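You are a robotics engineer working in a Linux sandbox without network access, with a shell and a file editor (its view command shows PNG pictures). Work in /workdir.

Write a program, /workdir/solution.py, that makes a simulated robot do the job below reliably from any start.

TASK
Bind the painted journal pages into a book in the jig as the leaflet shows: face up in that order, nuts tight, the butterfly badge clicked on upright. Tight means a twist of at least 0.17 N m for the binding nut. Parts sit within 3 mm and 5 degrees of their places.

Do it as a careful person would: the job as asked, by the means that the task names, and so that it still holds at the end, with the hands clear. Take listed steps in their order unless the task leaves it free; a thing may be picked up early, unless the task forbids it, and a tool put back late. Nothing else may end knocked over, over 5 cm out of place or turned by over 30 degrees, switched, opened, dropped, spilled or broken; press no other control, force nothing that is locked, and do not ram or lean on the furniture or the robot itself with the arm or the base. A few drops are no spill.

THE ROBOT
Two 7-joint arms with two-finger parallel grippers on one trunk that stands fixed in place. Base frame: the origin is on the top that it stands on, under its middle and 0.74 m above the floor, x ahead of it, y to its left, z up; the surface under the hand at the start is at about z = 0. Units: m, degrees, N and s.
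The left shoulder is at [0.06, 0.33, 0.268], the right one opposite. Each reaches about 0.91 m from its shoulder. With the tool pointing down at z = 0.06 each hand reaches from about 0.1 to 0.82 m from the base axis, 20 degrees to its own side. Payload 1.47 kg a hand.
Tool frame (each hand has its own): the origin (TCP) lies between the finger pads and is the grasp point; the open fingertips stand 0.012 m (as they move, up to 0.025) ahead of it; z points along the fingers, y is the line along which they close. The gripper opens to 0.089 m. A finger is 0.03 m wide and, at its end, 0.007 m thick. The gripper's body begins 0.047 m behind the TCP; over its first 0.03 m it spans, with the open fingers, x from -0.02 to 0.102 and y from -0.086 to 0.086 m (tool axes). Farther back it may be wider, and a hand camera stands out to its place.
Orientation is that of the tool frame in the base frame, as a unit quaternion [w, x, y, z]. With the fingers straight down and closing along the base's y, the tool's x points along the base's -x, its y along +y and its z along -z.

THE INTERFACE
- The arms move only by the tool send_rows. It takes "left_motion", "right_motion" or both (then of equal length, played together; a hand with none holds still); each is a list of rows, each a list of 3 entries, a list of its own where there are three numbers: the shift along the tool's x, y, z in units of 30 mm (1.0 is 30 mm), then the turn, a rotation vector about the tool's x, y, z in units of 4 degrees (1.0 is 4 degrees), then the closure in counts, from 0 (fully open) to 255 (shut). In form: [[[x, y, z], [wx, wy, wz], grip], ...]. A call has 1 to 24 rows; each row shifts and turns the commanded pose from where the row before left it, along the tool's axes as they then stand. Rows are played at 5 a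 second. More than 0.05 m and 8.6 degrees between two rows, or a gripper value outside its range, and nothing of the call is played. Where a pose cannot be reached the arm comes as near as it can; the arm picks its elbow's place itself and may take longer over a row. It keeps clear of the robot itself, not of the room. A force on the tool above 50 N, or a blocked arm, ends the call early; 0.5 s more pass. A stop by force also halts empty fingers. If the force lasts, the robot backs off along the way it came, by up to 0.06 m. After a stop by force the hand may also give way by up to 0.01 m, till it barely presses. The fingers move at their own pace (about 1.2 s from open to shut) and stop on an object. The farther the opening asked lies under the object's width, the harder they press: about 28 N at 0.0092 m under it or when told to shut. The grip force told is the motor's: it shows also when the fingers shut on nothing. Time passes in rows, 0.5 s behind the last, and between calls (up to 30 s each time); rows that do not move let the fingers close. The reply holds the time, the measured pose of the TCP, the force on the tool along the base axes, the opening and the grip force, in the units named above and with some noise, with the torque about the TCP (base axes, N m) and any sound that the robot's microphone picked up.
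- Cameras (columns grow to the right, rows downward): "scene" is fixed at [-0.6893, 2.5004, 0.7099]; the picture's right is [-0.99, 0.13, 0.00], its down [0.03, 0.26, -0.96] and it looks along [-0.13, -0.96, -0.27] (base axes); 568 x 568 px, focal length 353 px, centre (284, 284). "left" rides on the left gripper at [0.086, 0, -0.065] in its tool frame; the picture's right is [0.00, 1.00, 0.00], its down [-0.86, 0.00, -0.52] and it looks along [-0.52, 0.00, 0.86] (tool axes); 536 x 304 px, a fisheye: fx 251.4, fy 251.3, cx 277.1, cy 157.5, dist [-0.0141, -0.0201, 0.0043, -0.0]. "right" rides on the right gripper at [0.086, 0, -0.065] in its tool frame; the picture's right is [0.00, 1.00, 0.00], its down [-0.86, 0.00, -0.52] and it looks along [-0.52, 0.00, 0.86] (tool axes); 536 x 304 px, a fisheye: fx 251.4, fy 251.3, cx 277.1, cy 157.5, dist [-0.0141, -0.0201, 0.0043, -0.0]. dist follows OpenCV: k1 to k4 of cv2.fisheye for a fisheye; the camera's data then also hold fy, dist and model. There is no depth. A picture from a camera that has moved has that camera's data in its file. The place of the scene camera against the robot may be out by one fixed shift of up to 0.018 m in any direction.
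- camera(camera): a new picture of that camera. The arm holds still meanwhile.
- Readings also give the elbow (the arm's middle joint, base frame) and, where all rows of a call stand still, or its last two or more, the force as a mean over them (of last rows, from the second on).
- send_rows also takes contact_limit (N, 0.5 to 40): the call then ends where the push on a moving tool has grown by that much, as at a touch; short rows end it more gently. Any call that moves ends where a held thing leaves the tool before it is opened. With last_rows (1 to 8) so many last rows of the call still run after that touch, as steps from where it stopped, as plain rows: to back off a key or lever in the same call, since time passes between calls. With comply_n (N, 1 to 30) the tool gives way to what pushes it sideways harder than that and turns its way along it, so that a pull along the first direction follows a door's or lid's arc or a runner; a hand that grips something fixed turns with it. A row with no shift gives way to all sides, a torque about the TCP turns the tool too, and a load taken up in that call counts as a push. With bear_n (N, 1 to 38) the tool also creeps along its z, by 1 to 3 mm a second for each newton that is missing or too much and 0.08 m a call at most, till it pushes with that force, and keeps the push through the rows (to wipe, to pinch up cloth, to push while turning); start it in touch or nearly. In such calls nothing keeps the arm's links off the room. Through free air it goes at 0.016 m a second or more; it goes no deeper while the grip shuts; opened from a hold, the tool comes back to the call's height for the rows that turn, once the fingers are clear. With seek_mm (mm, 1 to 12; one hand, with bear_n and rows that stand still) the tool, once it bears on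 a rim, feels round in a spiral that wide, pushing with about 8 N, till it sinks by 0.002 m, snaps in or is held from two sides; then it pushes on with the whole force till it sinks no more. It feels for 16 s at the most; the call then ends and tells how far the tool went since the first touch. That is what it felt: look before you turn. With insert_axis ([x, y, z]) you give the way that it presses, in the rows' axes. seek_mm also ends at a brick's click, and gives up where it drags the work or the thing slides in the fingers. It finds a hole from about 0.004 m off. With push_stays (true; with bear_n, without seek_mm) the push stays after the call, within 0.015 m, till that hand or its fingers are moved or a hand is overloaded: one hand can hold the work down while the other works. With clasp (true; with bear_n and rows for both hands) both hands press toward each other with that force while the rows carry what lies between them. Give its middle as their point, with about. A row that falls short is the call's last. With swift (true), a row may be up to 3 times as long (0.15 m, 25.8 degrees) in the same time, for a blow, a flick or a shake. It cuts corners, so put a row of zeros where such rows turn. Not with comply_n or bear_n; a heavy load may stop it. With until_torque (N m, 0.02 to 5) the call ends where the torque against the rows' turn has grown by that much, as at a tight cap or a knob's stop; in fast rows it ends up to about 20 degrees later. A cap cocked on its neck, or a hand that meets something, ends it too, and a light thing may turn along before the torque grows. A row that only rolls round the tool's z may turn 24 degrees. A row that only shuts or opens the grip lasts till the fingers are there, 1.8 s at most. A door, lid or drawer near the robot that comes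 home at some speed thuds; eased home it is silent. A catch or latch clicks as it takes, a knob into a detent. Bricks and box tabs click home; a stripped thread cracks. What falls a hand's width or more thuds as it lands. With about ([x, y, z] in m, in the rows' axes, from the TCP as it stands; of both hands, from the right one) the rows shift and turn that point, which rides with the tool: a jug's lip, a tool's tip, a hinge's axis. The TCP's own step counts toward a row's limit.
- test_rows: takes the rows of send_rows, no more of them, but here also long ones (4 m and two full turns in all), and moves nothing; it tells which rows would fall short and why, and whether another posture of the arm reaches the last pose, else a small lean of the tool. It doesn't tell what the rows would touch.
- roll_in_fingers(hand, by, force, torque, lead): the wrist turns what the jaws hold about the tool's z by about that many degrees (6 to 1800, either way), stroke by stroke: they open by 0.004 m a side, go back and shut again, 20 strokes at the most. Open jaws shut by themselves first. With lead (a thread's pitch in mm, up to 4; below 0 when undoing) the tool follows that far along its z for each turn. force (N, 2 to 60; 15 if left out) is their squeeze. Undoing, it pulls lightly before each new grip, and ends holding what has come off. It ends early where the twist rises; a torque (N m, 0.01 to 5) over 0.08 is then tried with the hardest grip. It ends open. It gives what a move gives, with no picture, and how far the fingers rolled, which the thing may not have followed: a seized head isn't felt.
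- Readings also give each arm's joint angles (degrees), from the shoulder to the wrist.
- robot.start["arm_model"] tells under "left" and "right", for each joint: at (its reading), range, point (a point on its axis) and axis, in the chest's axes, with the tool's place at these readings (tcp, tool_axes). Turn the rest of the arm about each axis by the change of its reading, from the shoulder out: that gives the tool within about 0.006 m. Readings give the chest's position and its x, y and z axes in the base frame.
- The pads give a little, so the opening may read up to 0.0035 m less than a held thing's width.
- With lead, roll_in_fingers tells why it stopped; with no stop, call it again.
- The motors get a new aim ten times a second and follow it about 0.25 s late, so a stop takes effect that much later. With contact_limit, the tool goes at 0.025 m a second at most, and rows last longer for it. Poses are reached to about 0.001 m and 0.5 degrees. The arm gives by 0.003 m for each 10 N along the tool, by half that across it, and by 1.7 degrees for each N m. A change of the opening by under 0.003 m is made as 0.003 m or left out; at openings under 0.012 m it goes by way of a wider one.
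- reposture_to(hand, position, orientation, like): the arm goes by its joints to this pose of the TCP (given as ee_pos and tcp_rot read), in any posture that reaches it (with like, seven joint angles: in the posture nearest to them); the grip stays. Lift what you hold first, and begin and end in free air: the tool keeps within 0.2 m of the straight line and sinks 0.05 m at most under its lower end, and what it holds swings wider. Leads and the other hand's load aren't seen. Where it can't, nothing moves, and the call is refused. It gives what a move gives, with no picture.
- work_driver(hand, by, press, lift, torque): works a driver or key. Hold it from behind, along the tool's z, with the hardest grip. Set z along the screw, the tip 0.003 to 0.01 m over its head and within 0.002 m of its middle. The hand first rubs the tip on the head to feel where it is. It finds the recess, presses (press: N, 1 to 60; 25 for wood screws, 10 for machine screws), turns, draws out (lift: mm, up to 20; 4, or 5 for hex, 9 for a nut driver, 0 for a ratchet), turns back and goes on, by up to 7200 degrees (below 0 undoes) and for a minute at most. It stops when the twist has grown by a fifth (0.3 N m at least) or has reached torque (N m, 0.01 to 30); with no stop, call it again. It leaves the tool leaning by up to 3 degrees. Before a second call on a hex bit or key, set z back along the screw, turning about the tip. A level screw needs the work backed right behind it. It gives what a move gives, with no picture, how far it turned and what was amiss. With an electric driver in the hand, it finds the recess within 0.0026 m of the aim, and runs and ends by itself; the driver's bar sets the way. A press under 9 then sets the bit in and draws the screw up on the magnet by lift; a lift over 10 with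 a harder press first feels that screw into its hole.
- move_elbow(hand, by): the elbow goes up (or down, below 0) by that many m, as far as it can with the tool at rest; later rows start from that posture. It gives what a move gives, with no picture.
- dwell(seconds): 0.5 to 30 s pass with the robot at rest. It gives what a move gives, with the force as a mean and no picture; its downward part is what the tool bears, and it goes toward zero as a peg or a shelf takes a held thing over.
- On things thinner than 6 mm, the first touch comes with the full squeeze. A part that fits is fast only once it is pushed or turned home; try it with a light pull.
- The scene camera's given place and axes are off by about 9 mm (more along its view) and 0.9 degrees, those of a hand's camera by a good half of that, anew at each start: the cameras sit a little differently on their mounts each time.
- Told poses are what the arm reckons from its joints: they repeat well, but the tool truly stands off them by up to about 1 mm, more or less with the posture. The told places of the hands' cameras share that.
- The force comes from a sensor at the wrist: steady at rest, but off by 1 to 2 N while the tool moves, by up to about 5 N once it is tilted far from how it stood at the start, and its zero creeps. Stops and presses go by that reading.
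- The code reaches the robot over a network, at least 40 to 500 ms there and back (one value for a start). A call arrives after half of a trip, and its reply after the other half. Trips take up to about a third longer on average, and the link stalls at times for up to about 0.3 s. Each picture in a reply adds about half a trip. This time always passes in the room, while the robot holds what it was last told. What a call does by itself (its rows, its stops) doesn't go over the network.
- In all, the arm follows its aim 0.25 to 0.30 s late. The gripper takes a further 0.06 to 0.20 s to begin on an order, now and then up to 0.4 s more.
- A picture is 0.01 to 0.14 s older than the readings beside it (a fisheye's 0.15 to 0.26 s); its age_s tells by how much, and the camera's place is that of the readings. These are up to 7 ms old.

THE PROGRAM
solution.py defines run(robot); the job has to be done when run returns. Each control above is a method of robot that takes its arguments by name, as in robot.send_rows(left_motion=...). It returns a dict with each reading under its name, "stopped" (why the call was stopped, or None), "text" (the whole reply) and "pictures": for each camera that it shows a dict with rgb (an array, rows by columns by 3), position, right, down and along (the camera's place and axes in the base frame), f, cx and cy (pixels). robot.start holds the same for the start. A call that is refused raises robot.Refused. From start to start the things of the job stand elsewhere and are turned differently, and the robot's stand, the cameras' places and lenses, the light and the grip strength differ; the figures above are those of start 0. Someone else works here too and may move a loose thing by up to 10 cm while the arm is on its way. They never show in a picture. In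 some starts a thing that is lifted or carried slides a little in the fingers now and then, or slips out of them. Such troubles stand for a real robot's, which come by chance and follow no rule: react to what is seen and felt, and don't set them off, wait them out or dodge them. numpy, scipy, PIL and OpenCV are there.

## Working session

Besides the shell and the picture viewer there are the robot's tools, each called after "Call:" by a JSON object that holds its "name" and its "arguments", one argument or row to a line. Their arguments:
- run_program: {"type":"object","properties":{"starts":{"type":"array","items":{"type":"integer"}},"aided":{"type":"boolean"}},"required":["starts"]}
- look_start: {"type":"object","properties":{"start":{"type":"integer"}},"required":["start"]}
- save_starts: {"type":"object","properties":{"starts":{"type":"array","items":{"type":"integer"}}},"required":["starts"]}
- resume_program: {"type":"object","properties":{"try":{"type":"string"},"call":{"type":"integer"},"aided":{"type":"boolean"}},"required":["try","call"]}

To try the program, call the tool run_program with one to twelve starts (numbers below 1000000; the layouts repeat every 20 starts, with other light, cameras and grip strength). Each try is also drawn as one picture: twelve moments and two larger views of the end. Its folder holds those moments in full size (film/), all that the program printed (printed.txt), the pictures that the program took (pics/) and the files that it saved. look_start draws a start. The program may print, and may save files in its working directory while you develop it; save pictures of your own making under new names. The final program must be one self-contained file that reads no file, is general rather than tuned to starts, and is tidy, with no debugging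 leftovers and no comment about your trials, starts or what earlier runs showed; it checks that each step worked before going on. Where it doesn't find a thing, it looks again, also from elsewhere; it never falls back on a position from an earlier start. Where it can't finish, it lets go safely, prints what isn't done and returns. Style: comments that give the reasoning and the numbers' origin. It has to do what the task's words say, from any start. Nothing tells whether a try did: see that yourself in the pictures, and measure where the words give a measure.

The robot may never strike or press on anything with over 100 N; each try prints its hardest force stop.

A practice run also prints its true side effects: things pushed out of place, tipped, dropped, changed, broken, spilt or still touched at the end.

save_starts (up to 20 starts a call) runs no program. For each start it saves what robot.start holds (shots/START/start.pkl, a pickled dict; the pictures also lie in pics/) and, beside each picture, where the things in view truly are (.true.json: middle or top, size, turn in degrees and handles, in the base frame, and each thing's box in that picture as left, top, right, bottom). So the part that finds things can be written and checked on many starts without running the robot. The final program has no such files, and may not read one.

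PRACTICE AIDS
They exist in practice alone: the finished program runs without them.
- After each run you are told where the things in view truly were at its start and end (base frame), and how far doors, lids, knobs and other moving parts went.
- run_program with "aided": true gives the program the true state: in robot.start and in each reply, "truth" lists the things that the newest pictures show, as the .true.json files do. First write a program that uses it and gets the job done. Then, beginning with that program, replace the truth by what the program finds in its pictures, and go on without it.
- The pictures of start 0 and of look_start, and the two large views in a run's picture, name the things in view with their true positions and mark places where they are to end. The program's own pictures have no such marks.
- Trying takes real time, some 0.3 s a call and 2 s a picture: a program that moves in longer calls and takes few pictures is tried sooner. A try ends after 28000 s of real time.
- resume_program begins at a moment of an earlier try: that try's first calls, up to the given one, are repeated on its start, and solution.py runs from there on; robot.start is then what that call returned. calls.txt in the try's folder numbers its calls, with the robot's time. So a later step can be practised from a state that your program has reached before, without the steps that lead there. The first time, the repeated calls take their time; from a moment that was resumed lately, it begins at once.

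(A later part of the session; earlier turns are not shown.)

```bash
cd /workdir && cat src/a_geom.py src/b_arm.py
```

```text
from dataclasses import dataclass, field
from functools import partial
from itertools import product
from typing import NamedTuple

import cv2
import numpy as np
from scipy.spatial.transform import Rotation

# ---------------------------------------------------------------------------------------------
# The parts (m). Sizes and heights were read off the parts; every place is found in pictures.
# ---------------------------------------------------------------------------------------------
BOARD_TOP = 0.009             # the binding board lies on the table, whose top is z = 0
BOARD_HALF = np.array([0.155, 0.415])
JIG_ON_BOARD = np.array([-0.045, 0.0])
JIG_HALF, FENCE_TOP = 0.076, 0.035
REST_TOP = 0.029              # top of the jig and of the blocks that the sheets lie on
REST_HALF = 0.029             # half the side of such a block
HOLE_ALONG = 0.036            # holes and posts: either side of a sheet's middle, along the spine
HOLE_ACROSS = 0.0525          # ... and this far from the middle toward the spine
HOLE_RADIUS = 0.0035
POST_RADIUS, POST_TOP = 0.0025, 0.060
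STRIP_HALF = np.array([0.0625, 0.010])
STRIP_THICK = 0.005
STRIP_REST_TOP = 0.019        # the strip lies on two small blocks, one under each end
NUT_RADIUS, NUT_HEIGHT = 0.012, 0.011
THREAD_PITCH, THREAD_TRAVEL = 0.001, 0.006   # from where the thread takes down to the strip
BADGE_RADIUS, BADGE_HEIGHT = 0.021, 0.011
BADGE_FACE = 0.020            # radius of its light face; the wooden rim blends into the board
STUD = np.array([0.015, -0.010])   # the badge's stud, from the front cover's middle

# Half side and thickness of the sheets, in the leaflet's order from the bottom up.
SHEETS = {"back cover": (0.0655, 0.003), "red page": (0.0625, 0.0025),
          "yellow page": (0.0625, 0.0025), "teal page": (0.0625, 0.0025),
          "white page": (0.0625, 0.0025), "front cover": (0.0655, 0.003)}
STRIP, NUT, BADGE = "spine strip", "nut", "badge"
# Width between the fingers and height of the parts that are taken from above.
SMALL_PARTS = {STRIP: (2 * STRIP_HALF[1], STRIP_THICK), NUT: (2 * NUT_RADIUS, NUT_HEIGHT),
               BADGE: (2 * BADGE_RADIUS, BADGE_HEIGHT)}

X, Y, Z = np.eye(3)
DOWN = np.diag([-1.0, 1.0, -1.0])   # fingers down, closing along y, camera on the robot's side
FULL_OPENING = 0.089
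CAMERA_ON_TOOL = np.array([0.086, 0.0, -0.065])


class Trouble(Exception):
    """A step did not work out; the text says which."""


# ---------------------------------------------------------------------------------------------
# Geometry
# ---------------------------------------------------------------------------------------------
def turn(axis, degrees):
    return Rotation.from_rotvec(np.radians(degrees) * np.asarray(axis, float)).as_matrix()


def rotation_vector(R):
    return Rotation.from_matrix(R).as_rotvec()


def heading(v):
    return np.degrees(np.arctan2(v[1], v[0]))


def wrap(degrees, period=360):
    return (degrees + period / 2) % period - period / 2


def at_height(p, z):
    return np.array([p[0], p[1], z])


class Pose(NamedTuple):
    """A pose of the tool and the opening asked of its fingers."""
    p: np.ndarray
    R: np.ndarray
    opening: float = 0.0

    def shifted(self, by):
        return self._replace(p=self.p + by)

    def raised_to(self, z):
        return self._replace(p=at_height(self.p, z))

    def opened(self, opening):
        return self._replace(opening=opening)

    def turned(self, R, about):
        return Pose(about + R @ (self.p - about), R @ self.R, self.opening)

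    def toward(self, goal, count):
        """Equal steps along the straight line to goal, the last one being goal."""
        swing = rotation_vector(self.R.T @ goal.R)
        return [Pose(self.p + (goal.p - self.p) * s,
                     self.R @ Rotation.from_rotvec(swing * s).as_matrix(), goal.opening)
                for s in np.arange(1, count + 1) / count]

    def steps_to(self, goal, shift, degrees):
        swing = np.degrees(np.linalg.norm(rotation_vector(self.R.T @ goal.R)))
        return int(max(1, np.ceil(np.linalg.norm(goal.p - self.p) / shift), np.ceil(swing / degrees)))


class Frame(NamedTuple):
    """A place and axes; for a part, the middle of its top face, with y toward the spine."""
    p: np.ndarray
    R: np.ndarray

    def point(self, local):
        local = np.asarray(local, float)
        return self.p + local @ self.R[:, :local.shape[-1]].T

    def local(self, point):
        return (point - self.p) @ self.R

    def moved(self, by):
        """Shifted (m) and turned (rad) by six numbers, along its own axes."""
        return Frame(self.point(by[:3]), self.R @ Rotation.from_rotvec(by[3:]).as_matrix())

    def in_hand(self, tool):
        """This frame in the tool's axes: how the part is gripped."""
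        return Frame((self.p - tool.p) @ tool.R, tool.R.T @ self.R)

    def carried_by(self, tool):
        """For a grip: where the part is with the tool at that pose."""
        return Frame(tool.p + tool.R @ self.p, tool.R @ self.R)

    def tool_for(self, part):
        """For a grip: the pose of the tool that puts the part there."""
        R = part.R @ self.R.T
        return Pose(part.p - R @ self.p, R)

    @property
    def yaw(self):
        return heading(self.R[:, 0])


def level(p, z, yaw=0.0):
    return Frame(at_height(p, z), turn(Z, yaw))


@dataclass
class Solid:
    """A box whose upright edges are rounded by radius; with no width, it is a cylinder."""
    centre: np.ndarray
    half: tuple
    R: np.ndarray = field(default_factory=lambda: np.eye(3))
    radius: float = 0.0

    def distance(self, points):
        d = np.abs((points - self.centre) @ self.R) - self.half
        side = self.outside(d[..., 0], d[..., 1]) - self.radius
        return self.outside(side, d[..., 2])

    @staticmethod
    def outside(a, b):
        return np.hypot(np.maximum(a, 0), np.maximum(b, 0)) + np.minimum(np.maximum(a, b), 0)


def upright(centre, half, low, high, R=np.eye(3), radius=0.0):
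    return Solid(at_height(centre, (low + high) / 2), (*half, (high - low) / 2), R, radius)


def clearance(points, radii, solids):
    """Least gap between balls (points[..., n, 3], radii[n]) and the solids; below 0 they meet."""
    gap = np.full(points.shape[:-2], 1.0)
    for solid in solids:
        gap = np.minimum(gap, (solid.distance(points) - radii).min(-1))
    return gap


def tip_reach(opening):
    """How far the fingertips stand ahead of the TCP: they swing on links of 55 mm."""
    return np.sqrt(0.055 ** 2 - (opening / 2 - 0.009) ** 2) - 0.0299


def finger_points(opening):
    """Points on the left and right finger, shape (2, n, 3), in the tool frame.

    The pairs are (distance behind the tip, thickness there): a thin tip, a thicker shank, and the
    linkage that bulges out toward the knuckle.
    """
    profile = [(0, 0.0065), (0.006, 0.0065), (0.012, 0.0125), (0.022, 0.0125), (0.034, 0.0125),
               (0.048, 0.031), (0.063, 0.051)]
    one = np.array([[x, min(opening / 2 + y, 0.086), tip_reach(opening) - back]
                    for back, thick in profile for y in (0, thick)
                    for x in (-0.015, -0.005, 0.005, 0.015)])
    return np.array([one, one * [1, -1, 1]])


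# Balls (x, y, z, radius) that cover the gripper's body, its side block and the camera.
HAND_BALLS = np.array([[0, 0.025, -0.075, 0.028], [0, -0.025, -0.075, 0.028],
                       [0, 0.014, -0.110, 0.037], [0, -0.014, -0.110, 0.037],
                       [-0.032, 0, -0.100, 0.025], [0.055, 0, -0.085, 0.020],
                       [0.088, 0, -0.067, 0.022]])


def hand_clearance(poses, solids):
    """Least gap between the hand and the solids at each of the poses."""
    balls = {w: np.vstack([np.pad(finger_points(w).reshape(-1, 3), ((0, 0), (0, 1))), HAND_BALLS])
             for w in {pose.opening for pose in poses}}
    points = np.array([pose.p + balls[pose.opening][:, :3] @ pose.R.T for pose in poses])
    return clearance(points, balls[poses[0].opening][:, 3], solids)


class Chain:
    """Kinematics of one arm, for many postures (rows of joint angles in degrees) at once."""

    def __init__(self, start, hand):
        model = start["arm_model"][hand]
        chest, origin = np.array(start["chest axes"]), np.array(start["chest position"])
        self.home = np.array(model["at"], float)
        self.limits = np.array(model["range"], float).T
        self.points = origin + np.array(model["point"]) @ chest
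        self.axes = np.array(model["axis"]) @ chest
        self.axes /= np.linalg.norm(self.axes, axis=1, keepdims=True)
        self.tcp = origin + np.array(model["tcp"]) @ chest
        self.tool = Rotation.from_matrix((np.array(model["tool_axes"]) @ chest).T).as_matrix()
        self.shoulder = self.points[0]

    def forward(self, q):
        """TCP, tool axes, and a point on each joint's axis with that axis."""
        R, shift = np.tile(np.eye(3), (len(q), 1, 1)), np.zeros((len(q), 3))
        points, axes = [], []
        for point, axis, angle in zip(self.points, self.axes, np.radians(q - self.home).T):
            points.append(R @ point + shift)
            axes.append(R @ axis)
            R = R @ Rotation.from_rotvec(angle[:, None] * axis).as_matrix()
            shift = points[-1] - R @ point
        return R @ self.tcp + shift, R @ self.tool, np.stack(points, 1), np.stack(axes, 1)

    def solve(self, q, p, R, rounds):
        """Postures near q that reach the poses (damped least squares), and what error is left."""
        for _ in range(rounds):
            tcp, tool, points, axes = self.forward(q)
            error = np.hstack([p - tcp, 0.2 * rotation_vector(R @ tool.transpose(0, 2, 1))])
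            J = np.concatenate([np.cross(axes, tcp[:, None] - points), 0.2 * axes], 2)
            damped = J.transpose(0, 2, 1) @ J + 1e-4 * np.eye(6)
            step = np.degrees(J @ np.linalg.solve(damped, error[..., None]))[..., 0]
            q = q + step * np.minimum(1, 25 / (np.abs(step).max(1, keepdims=True) + 1e-9))
        return q, np.linalg.norm(error, axis=1)

    def seeds(self, pose):
        """Elbow-up first guesses: three swings of the elbow, three bends and two rolls of the wrist."""
        way = np.sign(self.axes[0, 2]) * heading(pose.p - 0.2 * pose.R[:, 2] - self.shoulder)
        return np.array([[way + swing, 10, -swing, 120, bend, 55, roll]
                         for swing, bend, roll in product((-40, 0, 40), (-70, 0, 70), (-90, 90))], float)

    def margin(self, q):
        """Degrees left to the nearest joint limit; an elbow under 35 degrees counts as stretched."""
        return np.minimum(np.minimum(q - self.limits[0], self.limits[1] - q).min(-1), q[..., 3] - 35)

    def balls(self, q):
        """Balls that cover the arm from the shoulder out: points and radii; see the slices below."""
        tcp, tool, joints, axes = self.forward(q)
        shoulder, top, elbow, wrist, flange = (joints[:, i] for i in (1, 2, 3, 4, 6))
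        bulge = shoulder + 0.065 * self.axes[0, 2] * axes[:, 1]   # the motor housing, on the inner side
        bend = wrist + axes[:, 4] * np.sum((elbow - wrist) * axes[:, 4], 1, keepdims=True)
        balls = [(bulge, 0.055), (bulge + 0.3 * (top - shoulder), 0.055), (elbow, 0.06)]
        balls += [(shoulder + (top - shoulder) * s, 0.055) for s in (0, 0.33, 0.66, 1)]
        balls += [(bend + (wrist - bend) * s, 0.05) for s in (0, 0.2, 0.4, 0.6, 0.8, 1)]
        balls += [(flange - back * tool[:, :, 2], 0.043) for back in (0.1, 0.05, 0)]
        balls += [(tcp + tool @ ball[:3], ball[3]) for ball in HAND_BALLS]
        balls += [(tcp + tool @ [0, y, -0.02], 0.025) for y in (-0.03, 0.03)]
        return np.stack([point for point, _ in balls], 1), np.array([radius for _, radius in balls])


BULGE, FROM_WRIST, LINKS = slice(0, 2), slice(11, None), slice(0, 16)


# The camera mast between the arms: its foot, the bracket above that, and the pole.
MAST = [upright((0, 0), (0, 0), 0, 0.09, radius=0.046), upright((0, 0), (0.055, 0.025), 0.08, 0.11),
        upright((-0.025, 0), (0.01, 0), 0.1, 0.8, radius=0.02)]


# ---------------------------------------------------------------------------------------------
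# Moving an arm
# ---------------------------------------------------------------------------------------------
# In a swing by the joints the robot picks the way, and the tool may sink 5 cm under its lower end.
# So swings go only between high stations, and the hand comes down from there in a straight line.
SWING_HEIGHT = 0.20
PARK_A, PARK_R = 48, 0.33


def station(pose):
    return pose.raised_to(max(pose.p[2], SWING_HEIGHT))


class Arm:
    """One arm: plans postures that keep clear of things, and plays poses as rows."""

    def __init__(self, robot, hand, readings, solids):
        self.robot, self.hand, self.readings, self.solids = robot, hand, readings, solids
        self.chain = Chain(robot.start, hand)
        self.column = [upright(self.chain.shoulder, (0, 0), 0, 0.3, radius=0.052),
                       upright(self.chain.shoulder, (0, 0), 0, 0.015, radius=0.065)]
        self.other = None
        self.lens = Lens()
        self.aim = self.measured().opened(FULL_OPENING)   # rows are steps from the commanded pose

    def read(self, name):
        return self.readings[f"{self.hand}_{name}"]

    def joints(self):
        return np.array(self.read("joint angles"), float)

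    def measured(self):
        w, x, y, z = self.read("tcp_rot")
        return Pose(np.array(self.read("ee_pos")), Rotation.from_quat([x, y, z, w]).as_matrix(),
                    self.read("grip_width"))

    def call(self, control, **arguments):
        reply = getattr(self.robot, control)(**arguments)
        self.readings.update(reply)
        self.readings["clicked"] |= "snap" in str(reply.get("heard"))
        return reply

    def resync(self):
        self.aim = self.measured().opened(self.aim.opening)

    def rows(self, poses):
        rows, last = [], self.aim
        for pose in poses:
            closure = int(round(255 * (1 - np.clip(pose.opening / FULL_OPENING, 0, 1))))
            rows.append([(last.R.T @ (pose.p - last.p) / 0.03).tolist(),
                         (np.degrees(rotation_vector(last.R.T @ pose.R)) / 4).tolist(), closure])
            last = pose
        return {f"{self.hand}_motion": rows}

    def play(self, poses, **options):
        """One row for each pose. Returns whether the tool got to the last one."""
        for first in range(0, len(poses), 24):
            part = poses[first:first + 24]
            reply = self.call("send_rows", **self.rows(part), **options)
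            self.aim = part[-1]
            if not self.arrived(reply):
                return False
        return True

    def arrived(self, reply):
        if reply["stopped"] or np.linalg.norm(self.measured().p - self.aim.p) > 0.004:
            self.resync()
            return False
        return True

    def line(self, goals, step):
        poses, last = [], self.aim
        for goal in goals:
            poses += last.toward(goal, last.steps_to(goal, step, 8))
            last = goal
        return poses

    def move(self, *goals, step=0.03):
        """Go through the goals on straight lines, by rows of the given length."""
        if not self.play(self.line(goals, step)):
            raise Trouble(f"the {self.hand} hand did not get where it was sent: {self.readings['stopped']}")

    def feel(self, goal, step=0.003):
        """Go toward goal but stop at a touch; returns whether it got there.

        The limit is over twice the 2 N that the sensor is off by in motion.
        """
        return self.play(self.line([goal], step), contact_limit=5)

    def settle(self, goal):
        """Go to goal as nearly as the joints allow: they move in steps of about a millimetre."""
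        self.move(goal, step=0.01)
        for _ in range(4):
            miss = goal.p - self.measured().p
            if np.linalg.norm(miss[:2]) < 0.0004:
                break
            self.play([self.aim.shifted(0.7 * miss)])

    def set_opening(self, opening):
        if opening != self.aim.opening or abs(self.read("grip_width") - opening) > 0.003:
            self.play([self.aim.opened(opening)])

    def holds(self, width, tolerance):
        """The pads give a little, so the opening may read less than the width but not more."""
        return width - tolerance < self.read("grip_width") < width + 0.002

    def picture(self):
        self.call("dwell", seconds=0.5)   # a picture is up to 0.26 s old: be at rest by then
        return View(self.call("camera", camera=self.hand)["pictures"][self.hand], self)

    # Planning
    def room_to_spare(self, q):
        """Least gap between the arm in each posture and the robot itself or the things around."""
        points, radii = self.chain.balls(q)
        other = self.other.chain.balls(self.other.joints()[None])[0]

        def gap(points, radii, others, other_radii):
            return (np.linalg.norm(points[:, :, None] - others[:, None], axis=-1) - radii[:, None] - other_radii).min((1, 2))

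        ends = points[:, FROM_WRIST], radii[FROM_WRIST]
        return np.minimum.reduce([
            gap(points, radii, other, radii), gap(*ends, points[:, BULGE], radii[BULGE]),
            clearance(points, radii, MAST + self.other.column), clearance(*ends, self.column),
            clearance(points[:, LINKS], radii[LINKS], self.solids())]) - 0.012   # the robot keeps about that much

    def postures(self, paths):
        """For paths of equally many poses: (quality, index of the path, posture at its station).

        Rows move the joints about as little as they can, so following a path that way from a
        posture shows what it comes near. Quality is 1 with 20 degrees and 30 mm to spare all the
        way, and 0 at a limit; the best come first.
        """
        if not paths:
            return []
        paths = [[station(path[0]), *path] for path in paths]
        index = np.repeat(np.arange(len(paths)), 19)
        q = np.vstack([np.vstack([self.joints(), self.chain.seeds(path[0])]) for path in paths])

        def reach(q, poses, rounds):
            return self.chain.solve(q, np.array([pose.p for pose in poses])[index],
                                    np.array([pose.R for pose in poses])[index], rounds)

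        def rate(q, error):
            spare = np.minimum(self.chain.margin(q) / 20, self.room_to_spare(q) / 0.03)
            return np.where(error < 0.002, np.minimum(spare, 1), -1)

        first, error = reach(q, [path[0] for path in paths], 30)
        first[:, ::2] = wrap(first[:, ::2])
        quality, q = rate(first, error), first
        for k in range(1, len(paths[0])):
            count = max(path[k - 1].steps_to(path[k], 0.05, 15) for path in paths)
            for poses in zip(*[path[k - 1].toward(path[k], count) for path in paths]):
                alive = quality > 0
                if not alive.any():
                    return []
                index, first = index[alive], first[alive]
                q, error = reach(q[alive], poses, 4)
                quality = np.minimum(quality[alive], rate(q, error))
        effort = np.abs(first - self.joints()).sum(1) / 3000 + np.abs(first[:, 2]) / 1000
        order = [i for i in np.argsort(effort - quality) if quality[i] > 0]
        return [(quality[i] - effort[i], index[i], first[i]) for i in order]

    def swing_is_clear(self, q_from, q_to):
        """Whether the arm keeps off the things around while its joints turn evenly between two postures."""
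        q = q_from + np.linspace(0, 1, 25)[:, None] * (q_to - q_from)
        points, radii = self.chain.balls(q)
        gap = clearance(points, radii, self.solids())
        return gap.min() > min(0.06, gap[0] - 0.02, gap[-1] - 0.02)

    def swing(self, pose, q):
        x, y, z, w = Rotation.from_matrix(pose.R).as_quat()
        try:
            reply = self.call("reposture_to", hand=self.hand, position=pose.p.tolist(),
                              orientation=[w, x, y, z], like=q.tolist())
        except self.robot.Refused:
            return False
        self.aim = pose.opened(self.aim.opening)
        return self.arrived(reply)

    def travel(self, pose, q):
        """Rise, then swing to a high pose in posture q: directly if that is clear, else by a still higher one."""
        self.play(self.line([station(self.aim)], 0.05) if self.aim.p[2] < SWING_HEIGHT - 0.005 else [])
        now = self.joints()
        q_high = np.array([q[0], -25, 0, 110, 0, 85, (now[6] + q[6]) / 2])
        tcp, tool = self.chain.forward(q_high[None])[:2]
        for route in ([(pose, q)], [(Pose(tcp[0], tool[0]), q_high), (pose, q)]):
            postures = [now] + [posture for _, posture in route]
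            if self.aim.p[2] > SWING_HEIGHT - 0.03 and all(map(self.swing_is_clear, postures, postures[1:])):
                if all(self.swing(*stop) for stop in route):
                    return True
        return False

    def begin(self, paths, costs=None):
        """Go to the start of the best path that the arm can follow to its end; returns its index.

        Costs are on the scale of the quality. None comes back if no path will do.
        """
        costs = np.zeros(len(paths)) if costs is None else np.asarray(costs)
        ranked, tried = sorted(self.postures(paths), key=lambda c: costs[c[1]] - c[0]), []
        for _, index, q in ranked:
            # What the robot has turned down, it will turn down again with little changed.
            if len(tried) == 8 or any(np.abs(q - old).max() < 15 for old in tried):
                continue
            tried.append(q)
            first = paths[index][0]
            if self.travel(station(first), q) and self.can_follow(paths[index]):
                if self.play(self.line([first.opened(self.aim.opening)], 0.04)):
                    return index
        return None

    def can_follow(self, poses):
        reply = self.robot.test_rows(**self.rows(poses))
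        return "fall short" not in reply["text"]

    def park(self):
        """Wait high up on the arm's own side, out of the other one's way."""
        place = at_height(self.chain.shoulder, 0.3) + PARK_R * turn(Z, np.sign(self.chain.shoulder[1]) * PARK_A) @ X
        if np.linalg.norm(self.measured().p - place) > 0.02:
            if self.begin([[Pose(place, turn(Z, yaw) @ DOWN)] for yaw in range(0, 360, 45)]) is None:
                raise Trouble(f"the {self.hand} arm finds no way to its parking place")

    def look_at(self, target, height, lean=20):
        """A picture from straight above target, or from as near to that as the arm gets.

        The camera is tilted 31 degrees toward the fingers; leaning the hand back brings what lies
        under the camera from the picture's edge to near its middle.
        """
        paths, costs = [], []
        for yaw, (aside, tilt) in product(range(0, 360, 30), ((0, lean), (0.5, 0), (1.0, -15))):
            R = turn(Z, yaw) @ turn(Y, tilt) @ DOWN
            camera = target + height * (Z - aside * turn(Z, yaw) @ X)
            paths.append([Pose(camera - R @ CAMERA_ON_TOOL, R, FULL_OPENING)])
            costs.append(aside)
        gaps = hand_clearance([path[0] for path in paths], self.solids())
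        free = np.flatnonzero(gaps > 0.015)
        if self.begin([paths[i] for i in free], np.array(costs)[free]) is None:
            raise Trouble(f"the {self.hand} camera cannot be brought over {target.round(3)}")
        self.set_opening(FULL_OPENING)
        return self.picture()
```

```bash
cd /workdir && cat src/c_view.py src/d_parts.py
```

```text
# ---------------------------------------------------------------------------------------------
# Pictures
# ---------------------------------------------------------------------------------------------
class Lens:
    """How a hand's camera truly sits against its told place: shift (m) and turn (rad), in its own axes."""

    def __init__(self):
        self.offset = np.zeros(6)


class View:
    """A hand camera's picture, with the means to go between it and the base frame."""

    def __init__(self, picture, arm):
        self.lens = arm.lens
        self.told_position = np.array(picture["position"], float)
        self.told_axes = np.array([picture["right"], picture["down"], picture["along"]], float).T
        self.focal = np.array([picture["f"], picture["fy"]])
        self.middle = np.array([picture["cx"], picture["cy"]])
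        self.distortion = np.array(picture["dist"], float)
        self.rgb = cv2.GaussianBlur(np.asarray(picture["rgb"], np.float32), (0, 0), 0.6)
        self.free = self.unblocked(arm)

    def camera(self, offset=None):
        offset = self.lens.offset if offset is None else offset
        return Frame(self.told_position, self.told_axes).moved(offset)

    def project(self, points, offset=None):
        q = self.camera(offset).local(points)
        radius = np.hypot(q[..., 0], q[..., 1]) + 1e-12
        angle = np.arctan2(radius, q[..., 2])
        bent = angle * np.polyval([*self.distortion[::-1], 1], angle ** 2)
        return self.middle + self.focal * q[..., :2] * (bent / radius)[..., None]

    def unblocked(self, arm):
        """1 where the picture shows the scene, 0 on the robot and outside the lens's circle."""
        free = np.zeros(self.rgb.shape[:2], np.uint8)
        cv2.circle(free, tuple(int(v) for v in self.middle), int(self.focal[0]), 1, -1)
        hand = arm.measured()
        for finger in finger_points(hand.opening):
            for part in (finger[:40], finger[32:]):
                hull = cv2.convexHull(np.int32(self.project(hand.p + part @ hand.R.T)))
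                cv2.fillPoly(free, [hull], 0)
                cv2.polylines(free, [hull], True, 0, 9)
        for some_arm, count in ((arm, FROM_WRIST.start), (arm.other, None)):
            points, radii = some_arm.chain.balls(some_arm.joints()[None])
            for point, radius in zip(points[0, :count], radii):
                q = self.camera().local(point)
                if q[2] > radius:
                    size = self.focal[0] * np.arcsin(radius / np.linalg.norm(q))
                    cv2.circle(free, tuple(int(v) for v in self.project(point)), int(size), 0, -1)
        return free.astype(np.float32)

    def sample(self, pixels):
        """Colours at an array (rows, columns, 2) of pixels, and whether each shows the scene."""
        u, v = np.float32(np.moveaxis(pixels, -1, 0))
        return (cv2.remap(self.rgb, u, v, cv2.INTER_CUBIC, borderMode=cv2.BORDER_REPLICATE),
                cv2.remap(self.free, u, v, cv2.INTER_LINEAR) > 0.99)

    def flat(self, plane, half, pitch):
        """The picture laid onto a plane: [i, j] shows plane.point((grid_x[i], grid_y[j]))."""
        grid = np.stack(np.meshgrid(*[np.arange(-round(h / pitch), round(h / pitch) + 1) * pitch for h in half],
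                                    indexing="ij"), -1)
        return (*self.sample(self.project(plane.point(grid))), grid)


def tints(rgb):
    """Log brightness, redness and yellowness. A shadow changes only the first, so it weighs less."""
    r, g, b = np.moveaxis(np.log(np.maximum(rgb, 0) + 12), -1, 0)
    return np.stack([0.5 * (r + g + b) / 3, r - g, (r + g) / 2 - b], -1).astype(np.float32)


def peaks(score, least, apart):
    """Indices of the local maxima above least, the highest first."""
    top = cv2.dilate(score, np.ones((apart, apart), np.uint8))
    return sorted(map(tuple, np.argwhere((score >= top) & (score > least))), key=lambda i: -score[i])


def find_rectangles(view, plane, half, reach, yaws, pitch, least=0.5):
    """Rectangles of a known size within reach of plane's origin: (score, frame), the best first.

    Each side counts in three pieces, and each piece up to 1 by the step in colour across it: that
    way one strong edge is not enough, and a piece that is hidden does little harm.
    """
    found = []
    size = np.round(np.array(half) / pitch).astype(int)
    for yaw in yaws:
        frame = Frame(plane.p, plane.R @ turn(Z, yaw))
        span = np.abs(turn(Z, yaw)[:2, :2]) @ reach + half + 3 * pitch
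        rgb, free, grid = view.flat(frame, span, pitch)
        colour = tints(rgb)
        score, pieces = 0, 0
        for axis in (0, 1):
            step = np.roll(colour, 1, axis) - np.roll(colour, -1, axis)
            step *= (np.roll(free, 1, axis) & np.roll(free, -1, axis))[..., None]
            count = 3 if size[1 - axis] > size[axis] / 2 else 1
            length = 2 * size[1 - axis] // count
            mean = cv2.blur(step, (length, 1) if axis == 0 else (1, length))
            strength = np.linalg.norm(mean, axis=-1)
            strength /= strength + 0.1
            for side, along in product((-1, 1), np.arange(count) - count // 2):
                score = score + np.roll(strength, (side * size[axis], along * length), (axis, 1 - axis))
                pieces += 1
        inner = (slice(size[0] + 2, -size[0] - 2), slice(size[1] + 2, -size[1] - 2))
        score, grid = score[inner] / pieces, grid[inner]
        found += [(score[i], Frame(frame.point(grid[i]), frame.R)) for i in peaks(score, least, 9)]
    return strongest(found, 0.012)


def find_discs(view, plane, radius, reach, least=0.3):
    """Discs of a known size within reach of plane's origin: (score, frame), the best first.

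    An edge counts as far as it runs round the middle, so that mere pattern scores little.
    """
    pitch = 0.001
    rgb, free, grid = view.flat(plane, np.asarray(reach) + radius + 3 * pitch, pitch)
    colour = cv2.GaussianBlur(tints(rgb), (0, 0), 0.8)
    dx, dy = (np.roll(colour, 1, axis) - np.roll(colour, -1, axis) for axis in (0, 1))
    xx, xy, yy = (np.sum(a * b, -1) * free for a, b in ((dx, dx), (dx, dy), (dy, dy)))
    score, normals = 0, circle(radius, count=24).normals
    for c, s in normals:
        radial = np.sqrt(np.abs(c * c * xx + 2 * c * s * xy + s * s * yy))
        strength = np.maximum(radial - np.sqrt(np.abs(xx + yy - radial ** 2)), 0)
        shift = (-round(radius * c / pitch), -round(radius * s / pitch))
        score = score + np.roll(strength / (strength + 0.04), shift, (0, 1))
    rim = round(radius / pitch) + 2
    inner = (slice(rim, -rim),) * 2
    score, grid = np.float32(score * free / len(normals))[inner], grid[inner]
    return [(score[i], Frame(plane.point(grid[i]), plane.R)) for i in peaks(score, least, 11)]


def strongest(found, apart):
    kept = []
    for item in sorted(found, key=lambda item: -item[0]):
        if all(np.linalg.norm(item[1].p - other[1].p) > apart for other in kept):
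            kept.append(item)
    return kept


class Outline(NamedTuple):
    """Points on the edges of a part's top face, their outward normals, and the depth of the wall below."""
    points: np.ndarray
    normals: np.ndarray
    walls: np.ndarray

    def __add__(self, other):
        return Outline(*[np.concatenate(pair) for pair in zip(self, other)])

    def seen_from(self, frame, camera):
        """The points in the base frame; where a wall faces the camera, its foot is the edge seen."""
        facing = np.sum((frame.local(camera)[:2] - self.points) * self.normals, 1) > 0
        return np.column_stack([self.points, -self.walls * facing])


def rectangle(half, wall, share=0.9):
    points, normals = [], []
    for axis, side in product((0, 1), (-1, 1)):
        for s in np.linspace(-share, share, max(4, int(half[1 - axis] / 0.0025))):
            points.append(np.roll([side * half[axis], s * half[1 - axis]], axis))
            normals.append(np.roll([side, 0], axis))
    return Outline(np.array(points), np.array(normals, float), np.full(len(points), wall))


def circle(radius, wall=0.0, centre=(0, 0), count=16):
    angles = np.arange(count) * 2 * np.pi / count
    normals = np.column_stack([np.cos(angles), np.sin(angles)])
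    return Outline(centre + radius * normals, normals, np.full(count, wall))


def hole(radius, centre=(0, 0), count=16):
    """Seen from above, a hole's edge is its upper rim all round; the normals point into it."""
    rim = circle(radius, 0.0, centre, count)
    return rim._replace(normals=-rim.normals)


def find_edges(view, outline, frame, offset, reach):
    """Look across the outline, up to reach pixels to each side, for the edge that it stands for.

    Coming from the part's own face, that is the first clear edge: stronger ones may lie behind it.
    """
    local = outline.seen_from(frame, view.camera(offset).p)
    pixels = view.project(frame.point(local), offset)
    tangents = np.column_stack([-outline.normals[:, 1], outline.normals[:, 0], 0 * outline.walls])
    along = view.project(frame.point(local + 0.001 * tangents), offset) - pixels
    across = along[:, ::-1] * [-1, 1] / np.linalg.norm(along, axis=1, keepdims=True)
    steps = np.arange(-reach - 1, reach + 1.1, 0.5)
    rgb, free = view.sample(pixels[:, None] + steps[:, None] * across[:, None])
    slope = np.linalg.norm(rgb[:, 2:] - rgb[:, :-2], axis=-1)
    before, peak, after = slope[:, :-2], slope[:, 1:-1], slope[:, 2:]
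    faint = 0.04 * np.median(view.rgb)   # about twice the grain
    clear = (peak >= before) & (peak >= after) & (peak > np.maximum(faint, 0.3 * slope.max(1, keepdims=True)))
    first = np.argmax(clear, 1)
    before, peak, after = (a[np.arange(len(first)), first] for a in (before, peak, after))
    found = free.all(1) & clear.any(1)
    shift = steps[first + 2] + 0.25 * found * (after - before) / (2 * peak - before - after + 1e-6)
    return local, pixels + shift[:, None] * across, across, found * peak ** 2 / (peak ** 2 + faint ** 2), free.all(1)


def fit(views, outline, frame, spread, lens_spread=None, reaches=(4, 2, 1.5)):
    """Lay an outline onto the edges in the views, starting from frame.

    spread holds how far the six numbers of the pose may be off (0: known). With lens_spread the
    camera's offset is found, too. Returns the frame, the share of the visible outline that lies
    on an edge, and the offset.
    """
    scale = np.concatenate([spread, np.zeros(6) if lens_spread is None else lens_spread])
    first_offset, x = views[0].lens.offset, np.zeros(12)

    def state(x):
        return frame.moved((x * scale)[:6]), first_offset + (x * scale)[6:]

    def misses(x, edges):
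        pose, offset = state(x)
        return np.concatenate([np.sum((view.project(pose.point(local), offset) - target) * across, 1)
                               for view, (local, target, across, _, _) in zip(views, edges)])

    for reach in reaches:
        edges = [find_edges(view, outline, *state(x), reach) for view in views]
        weight = np.concatenate([edge[3] for edge in edges])
        for _ in range(4):
            miss = misses(x, edges)
            J = np.column_stack([(misses(x + 1e-3 * e, edges) - miss) / 1e-3 if s else 0 * miss
                                 for e, s in zip(np.eye(12), scale)])
            # Half a pixel of scatter; points far off the rest lie on some other edge.
            w = weight / 0.5 ** 2 / (1 + (miss / (reach / 3)) ** 2) ** 2
            x = x - np.linalg.solve(J.T @ (w[:, None] * J) + np.eye(12), J.T @ (w * miss) + x)
    visible = sum(edge[4].sum() for edge in edges)
    share = np.sum(weight * (np.abs(misses(x, edges)) < 0.8)) / max(visible, len(weight) / 2)
    return state(x)[0], share, state(x)[1]


def flat_spread(shift, degrees):
    return np.array([shift, shift, 0, 0, 0, np.radians(degrees)])


def patch(view, frame, points):
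    """The colours at points of a frame's plane, as far as they are visible."""
    rgb, free = view.sample(view.project(frame.point(points)).reshape(1, -1, 2))
    return rgb[free]


# ---------------------------------------------------------------------------------------------
# Finding the parts
# ---------------------------------------------------------------------------------------------
def calibrate(views, near, more_views):
    """Find the camera's true offset from pictures of the back cover with the wrist rolled between them.

    The cover's size and height are known, so each picture tells where the camera was against it;
    only one offset makes the cover come out at the same place in all. Returns that place, or None.
    """
    half, thick = SHEETS["back cover"]
    top = REST_TOP + thick
    outline = outline_of("back cover")
    seen = []
    for view in views:
        # A camera that sits higher than told makes the cover seem lower, so try several heights.
        found = [item for dz in np.arange(-0.027, 0.028, 0.003) for item in find_rectangles(
            view, level(near.p, top + dz, near.yaw), np.full(2, half), np.full(2, 0.035), (-1.5, 0, 1.5), 0.002)]
        if not found:
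            return None
        best = max(found, key=lambda item: item[0])[1]
        seen.append(fit([view], outline, best, np.array([0.005, 0.005, 0.005, 0.01, 0.01, 0.02]))[0])
    cover = level(np.mean([frame.p for frame in seen], 0), top, np.mean([frame.yaw for frame in seen]))
    lens = views[0].lens
    lens.offset[:3] += np.mean([(cover.p - frame.p) @ view.told_axes for view, frame in zip(views, seen)], 0)
    lens_spread = np.array([0.005] * 3 + [0.01] * 3)
    cover, share, lens.offset = fit(views, outline, cover, flat_spread(0.01, 3), lens_spread, (4, 3, 2, 1.5))
    if share < 0.6:
        return None
    # Rolling cannot tell a turned cover from a camera turned round the wrist; views from elsewhere can.
    cover, _, lens.offset = fit(views + more_views, outline, cover, flat_spread(0.002, 1), lens_spread, (3, 2, 2))
    return cover


def disc_points(inner, outer, centre=(0, 0)):
    return np.vstack([circle(radius, centre=centre).points for radius in np.linspace(inner, outer, 3)])


def hole_darkness(view, frame, centre, radius):
    """By what share the darkest spot near centre is darker than the face around it."""
    spot, face = (patch(view, frame, disc_points(*span, centre)) for span in ((0, radius), (radius + 0.003, radius + 0.005)))
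    if len(spot) < 48 or len(face) < 24:
        return 0.0
    return 1 - np.percentile(spot.mean(1), 15) / np.percentile(face.mean(1) + 1, 30)


def redness(view, frame, centre):
    spot = patch(view, frame, disc_points(0.002, 0.006, centre))
    return tints(np.median(spot, 0))[1] if len(spot) else 0.0


def sheet_name(view, frame):
    """Tell the sheets apart by their colour against the light wood and table around them."""
    grid = np.array(list(product(np.linspace(-0.1, 0.1, 41), repeat=2)))
    reach = np.abs(grid).max(1)
    face, around = patch(view, frame, grid[reach < 0.058]), patch(view, frame, grid[reach > 0.08])
    if len(face) < 250 or len(around) < 100:
        return None
    red, green, blue = np.median(face, 0)
    light = np.percentile(around.mean(1), 70)
    if red > 1.7 * green:
        return "red page"
    if green > 1.3 * red:
        return "teal page"
    if blue < 0.5 * green:
        return "yellow page"
    if max(red, green, blue) < 0.6 * light:
        label = np.mean(face.mean(1) > (red + green + blue) / 3 + 0.3 * light)
        return "front cover" if label > 0.03 else "back cover"
    return "white page" if blue > 0.82 * red else None


def brass_outlines(view, plane, reach, pitch=0.001):
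    """Convex outlines, as points on the plane, of the nut-sized patches that are far yellower than the wood."""
    rgb, free, grid = view.flat(plane, np.asarray(reach) + 0.025, pitch)
    if not free.any():
        return []
    yellow = tints(rgb)[..., 2]
    brass = np.uint8(free & (yellow > max(np.percentile(yellow[free], 75), 0.25) + 0.28))
    gap = round(0.006 / pitch) | 1   # a highlight may cut the patch in two
    brass = cv2.morphologyEx(brass, cv2.MORPH_CLOSE, np.ones((gap, gap), np.uint8))
    hulls = [cv2.convexHull(line)[:, 0] for line in cv2.findContours(brass, cv2.RETR_EXTERNAL, cv2.CHAIN_APPROX_SIMPLE)[0]]
    return [plane.point(grid[hull[:, 1], hull[:, 0]]) for hull in hulls
            if 0.0002 < cv2.contourArea(hull) * pitch ** 2 < 0.001 and np.ptp(hull, axis=0).max() * pitch < 0.04]


def find_nuts(view, plane, reach):
    """Nuts: (score, frame). Where their top mirrors a lamp the hole shows; else they look brass."""
    found = []
    for score, frame in find_discs(view, plane, NUT_RADIUS, reach, 0.6):
        face, around = (patch(view, frame, disc_points(*span)) for span in ((0.005, 0.010), (0.018, 0.024)))
        if len(face) < 40 or len(around) < 24:
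            continue
        (_, red, yellow), ground = tints(np.median(face, 0)), tints(np.median(around, 0))
        dark = hole_darkness(view, frame, (0, 0), 0.003)
        if (yellow > ground[2] + 0.3 or dark > 0.4) and -0.1 < red < 0.6:
            found.append((score + max(dark, 0.4), frame))
    # One that lies aslant or stands on its rim is no disc.
    for outline in brass_outlines(view, Frame(plane.p - NUT_HEIGHT / 2 * Z, plane.R), reach):
        found.append((0.5, level((outline.min(0) + outline.max(0)) / 2, plane.p[2])))
    return found


def nut_pose(views, near):
    """The frame of a nut that lies anyhow, by its silhouettes in two views; None if they do not fit a nut.

    Each tangent of a silhouette gives a plane through the camera that touches the nut. For a given
    axis, that is linear in the nut's middle; so all axes are tried. The frame's y comes out level.
    """
    normals, offsets = [], []
    for view in views:
        outlines = brass_outlines(view, level(near, near[2]), (0.015, 0.015), 0.0005)
        if not outlines:
            return None
        outline, camera = min(outlines, key=lambda points: np.linalg.norm(points.mean(0) - near)), view.camera().p
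        for way in np.pad(circle(1, count=24).normals, ((0, 0), (0, 1))):
            normal = np.cross(np.cross(Z, way), camera - outline[np.argmax(outline @ way)])
            normals.append(normal / np.linalg.norm(normal))
            offsets.append(normals[-1] @ camera)
    normals = np.array(normals)
    turns = np.array([turn(Z, yaw) @ turn(Y, tilt) for tilt in range(0, 91, 5) for yaw in range(0, 360, 5)])
    along = np.abs(normals @ turns[:, :, 2].T)
    wanted = np.array(offsets)[:, None] - NUT_RADIUS * np.sqrt(1 - along ** 2) - NUT_HEIGHT / 2 * along
    # The fourth unknown is by how much the blur widens the silhouettes.
    system = np.column_stack([normals, np.ones(len(normals))])
    middles, misfits = np.linalg.lstsq(system, wanted, rcond=None)[:2]
    best = np.argmin(misfits)
    print('   rms %.4f wid %.4f' % (np.sqrt(misfits[best] / len(normals)), middles[3, best]))
    if np.sqrt(misfits[best] / len(normals)) > 0.0007:
        return None
    return Frame(middles[:3, best] + NUT_HEIGHT / 2 * turns[best][:, 2], turns[best])


def blueness(rgb):
    return np.clip(-tints(rgb)[..., 2], 0, 0.5) * 2


def find_badges(view, plane, reach):
    """Badges: (score, frame). A light disc with a blue butterfly that leaves its rim free."""
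    found = []
    for score, frame in find_discs(view, plane, BADGE_FACE, reach, 0.45):
        middle, rim = (patch(view, frame, disc_points(*span)) for span in ((0.004, 0.010), (0.017, 0.0185)))
        if len(middle) > 40 and len(rim) > 24:
            blue = blueness(middle).mean() - blueness(np.median(rim, 0))
            if blue > 0.3:
                found.append((score + blue, frame))
    return found


def find_strips(view, plane, reach, yaws, pitch):
    """Spine strips: (score, frame). A narrow bar with a dark hole near each end."""
    found = []
    for score, frame in find_rectangles(view, plane, STRIP_HALF, reach, yaws, pitch, 0.55):
        holes = min(hole_darkness(view, frame, (x, 0), HOLE_RADIUS) for x in (-HOLE_ALONG, HOLE_ALONG))
        if holes > 0.1:
            found.append((score + holes, frame))
    return found


def outline_of(name):
    if name == "back cover":   # the jig's fences hide its corners, and the posts its holes
        return rectangle(np.full(2, SHEETS[name][0]), SHEETS[name][1], share=0.6)
    if name == NUT:
        return circle(NUT_RADIUS, NUT_HEIGHT, count=32)
    if name == BADGE:
        return circle(BADGE_FACE, count=48)
    if name == STRIP:
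        half, thick, across = STRIP_HALF, STRIP_THICK, 0.0
    else:
        half, thick, across = np.full(2, SHEETS[name][0]), SHEETS[name][1], HOLE_ACROSS
    return rectangle(half, thick) + hole(HOLE_RADIUS, (-HOLE_ALONG, across)) + hole(HOLE_RADIUS, (HOLE_ALONG, across))


def fit_posts(views, book):
    """Where the book's middle lies by the posts, or None if they do not show.

    Only the far side of a post's top stands out against the cover; the near side runs into its shank.
    The brass glitters, so its edge is sought from outside, like that of a hole.
    """
    rims = hole(POST_RADIUS, (-HOLE_ALONG, HOLE_ACROSS), 32) + hole(POST_RADIUS, (HOLE_ALONG, HOLE_ACROSS), 32)
    start, frames = level(book.p, POST_TOP, book.yaw), []
    for view in views:
        to_camera = start.local(view.camera().p)[:2] - rims.points
        far = np.sum(to_camera * rims.normals, 1) > 0.2 * np.linalg.norm(to_camera, axis=1)
        frame, share, _ = fit([view], Outline(*[column[far] for column in rims]), start, flat_spread(0.002, 1), reaches=(4, 3, 2))
        if share > 0.5:
            frames.append(frame)
    if not frames:
        return None
    return level(np.mean([frame.p for frame in frames], 0), POST_TOP, np.mean([frame.yaw for frame in frames]))


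def butterfly_heading(view, frame):
    """The frame turned so that its x points where the butterfly's head does.

    The butterfly's mirror line gives the direction; its fore wings reach out farther than the hind
    ones, which tells head from tail.
    """
    count, radii = 360, np.arange(0.004, 0.0175, 0.001)
    ways = circle(1, count=count).normals
    colour = tints(view.sample(view.project(frame.point(radii[:, None, None] * ways)))[0])
    face = np.median(colour[colour[..., 0] >= np.percentile(colour[..., 0], 70)], 0)
    wings = np.minimum(np.linalg.norm(colour - face, axis=-1), 0.5) * radii[:, None]
    # A ring folded onto itself about the angle a gives the ring's convolution with itself at 2a.
    line = np.argmax(np.fft.irfft((np.fft.rfft(wings) ** 2).sum(0))) / 2
    forward = wings[radii > 0.012].sum(0) @ ways @ turn(Z, line)[:2, 0] > 0
    return Frame(frame.p, frame.R @ turn(Z, line if forward else line + 180))


def find_back_cover(views):
    """Roughly where the back cover lies, by cameras that are not calibrated yet and may be 2 cm off."""
    half, thick = SHEETS["back cover"]
    seen = {"back cover": [], "front cover": []}
    for view, dz in product(views, np.arange(-0.024, 0.025, 0.008)):
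        plane = level(view.camera().p, REST_TOP + thick + dz)
        for score, frame in find_rectangles(view, plane, np.full(2, half), np.array([0.15, 0.2]), np.arange(-9, 10, 3), 0.002, 0.7):
            seen.get(sheet_name(view, frame), []).append((score, frame))
    # With its label hidden, the front cover looks the same.
    fronts = [frame.p for _, frame in seen["front cover"]]
    backs = [item for item in seen["back cover"] if all(np.linalg.norm((item[1].p - p)[:2]) > 0.06 for p in fronts)]
    return max(backs, key=lambda item: item[0])[1] if backs else None
```

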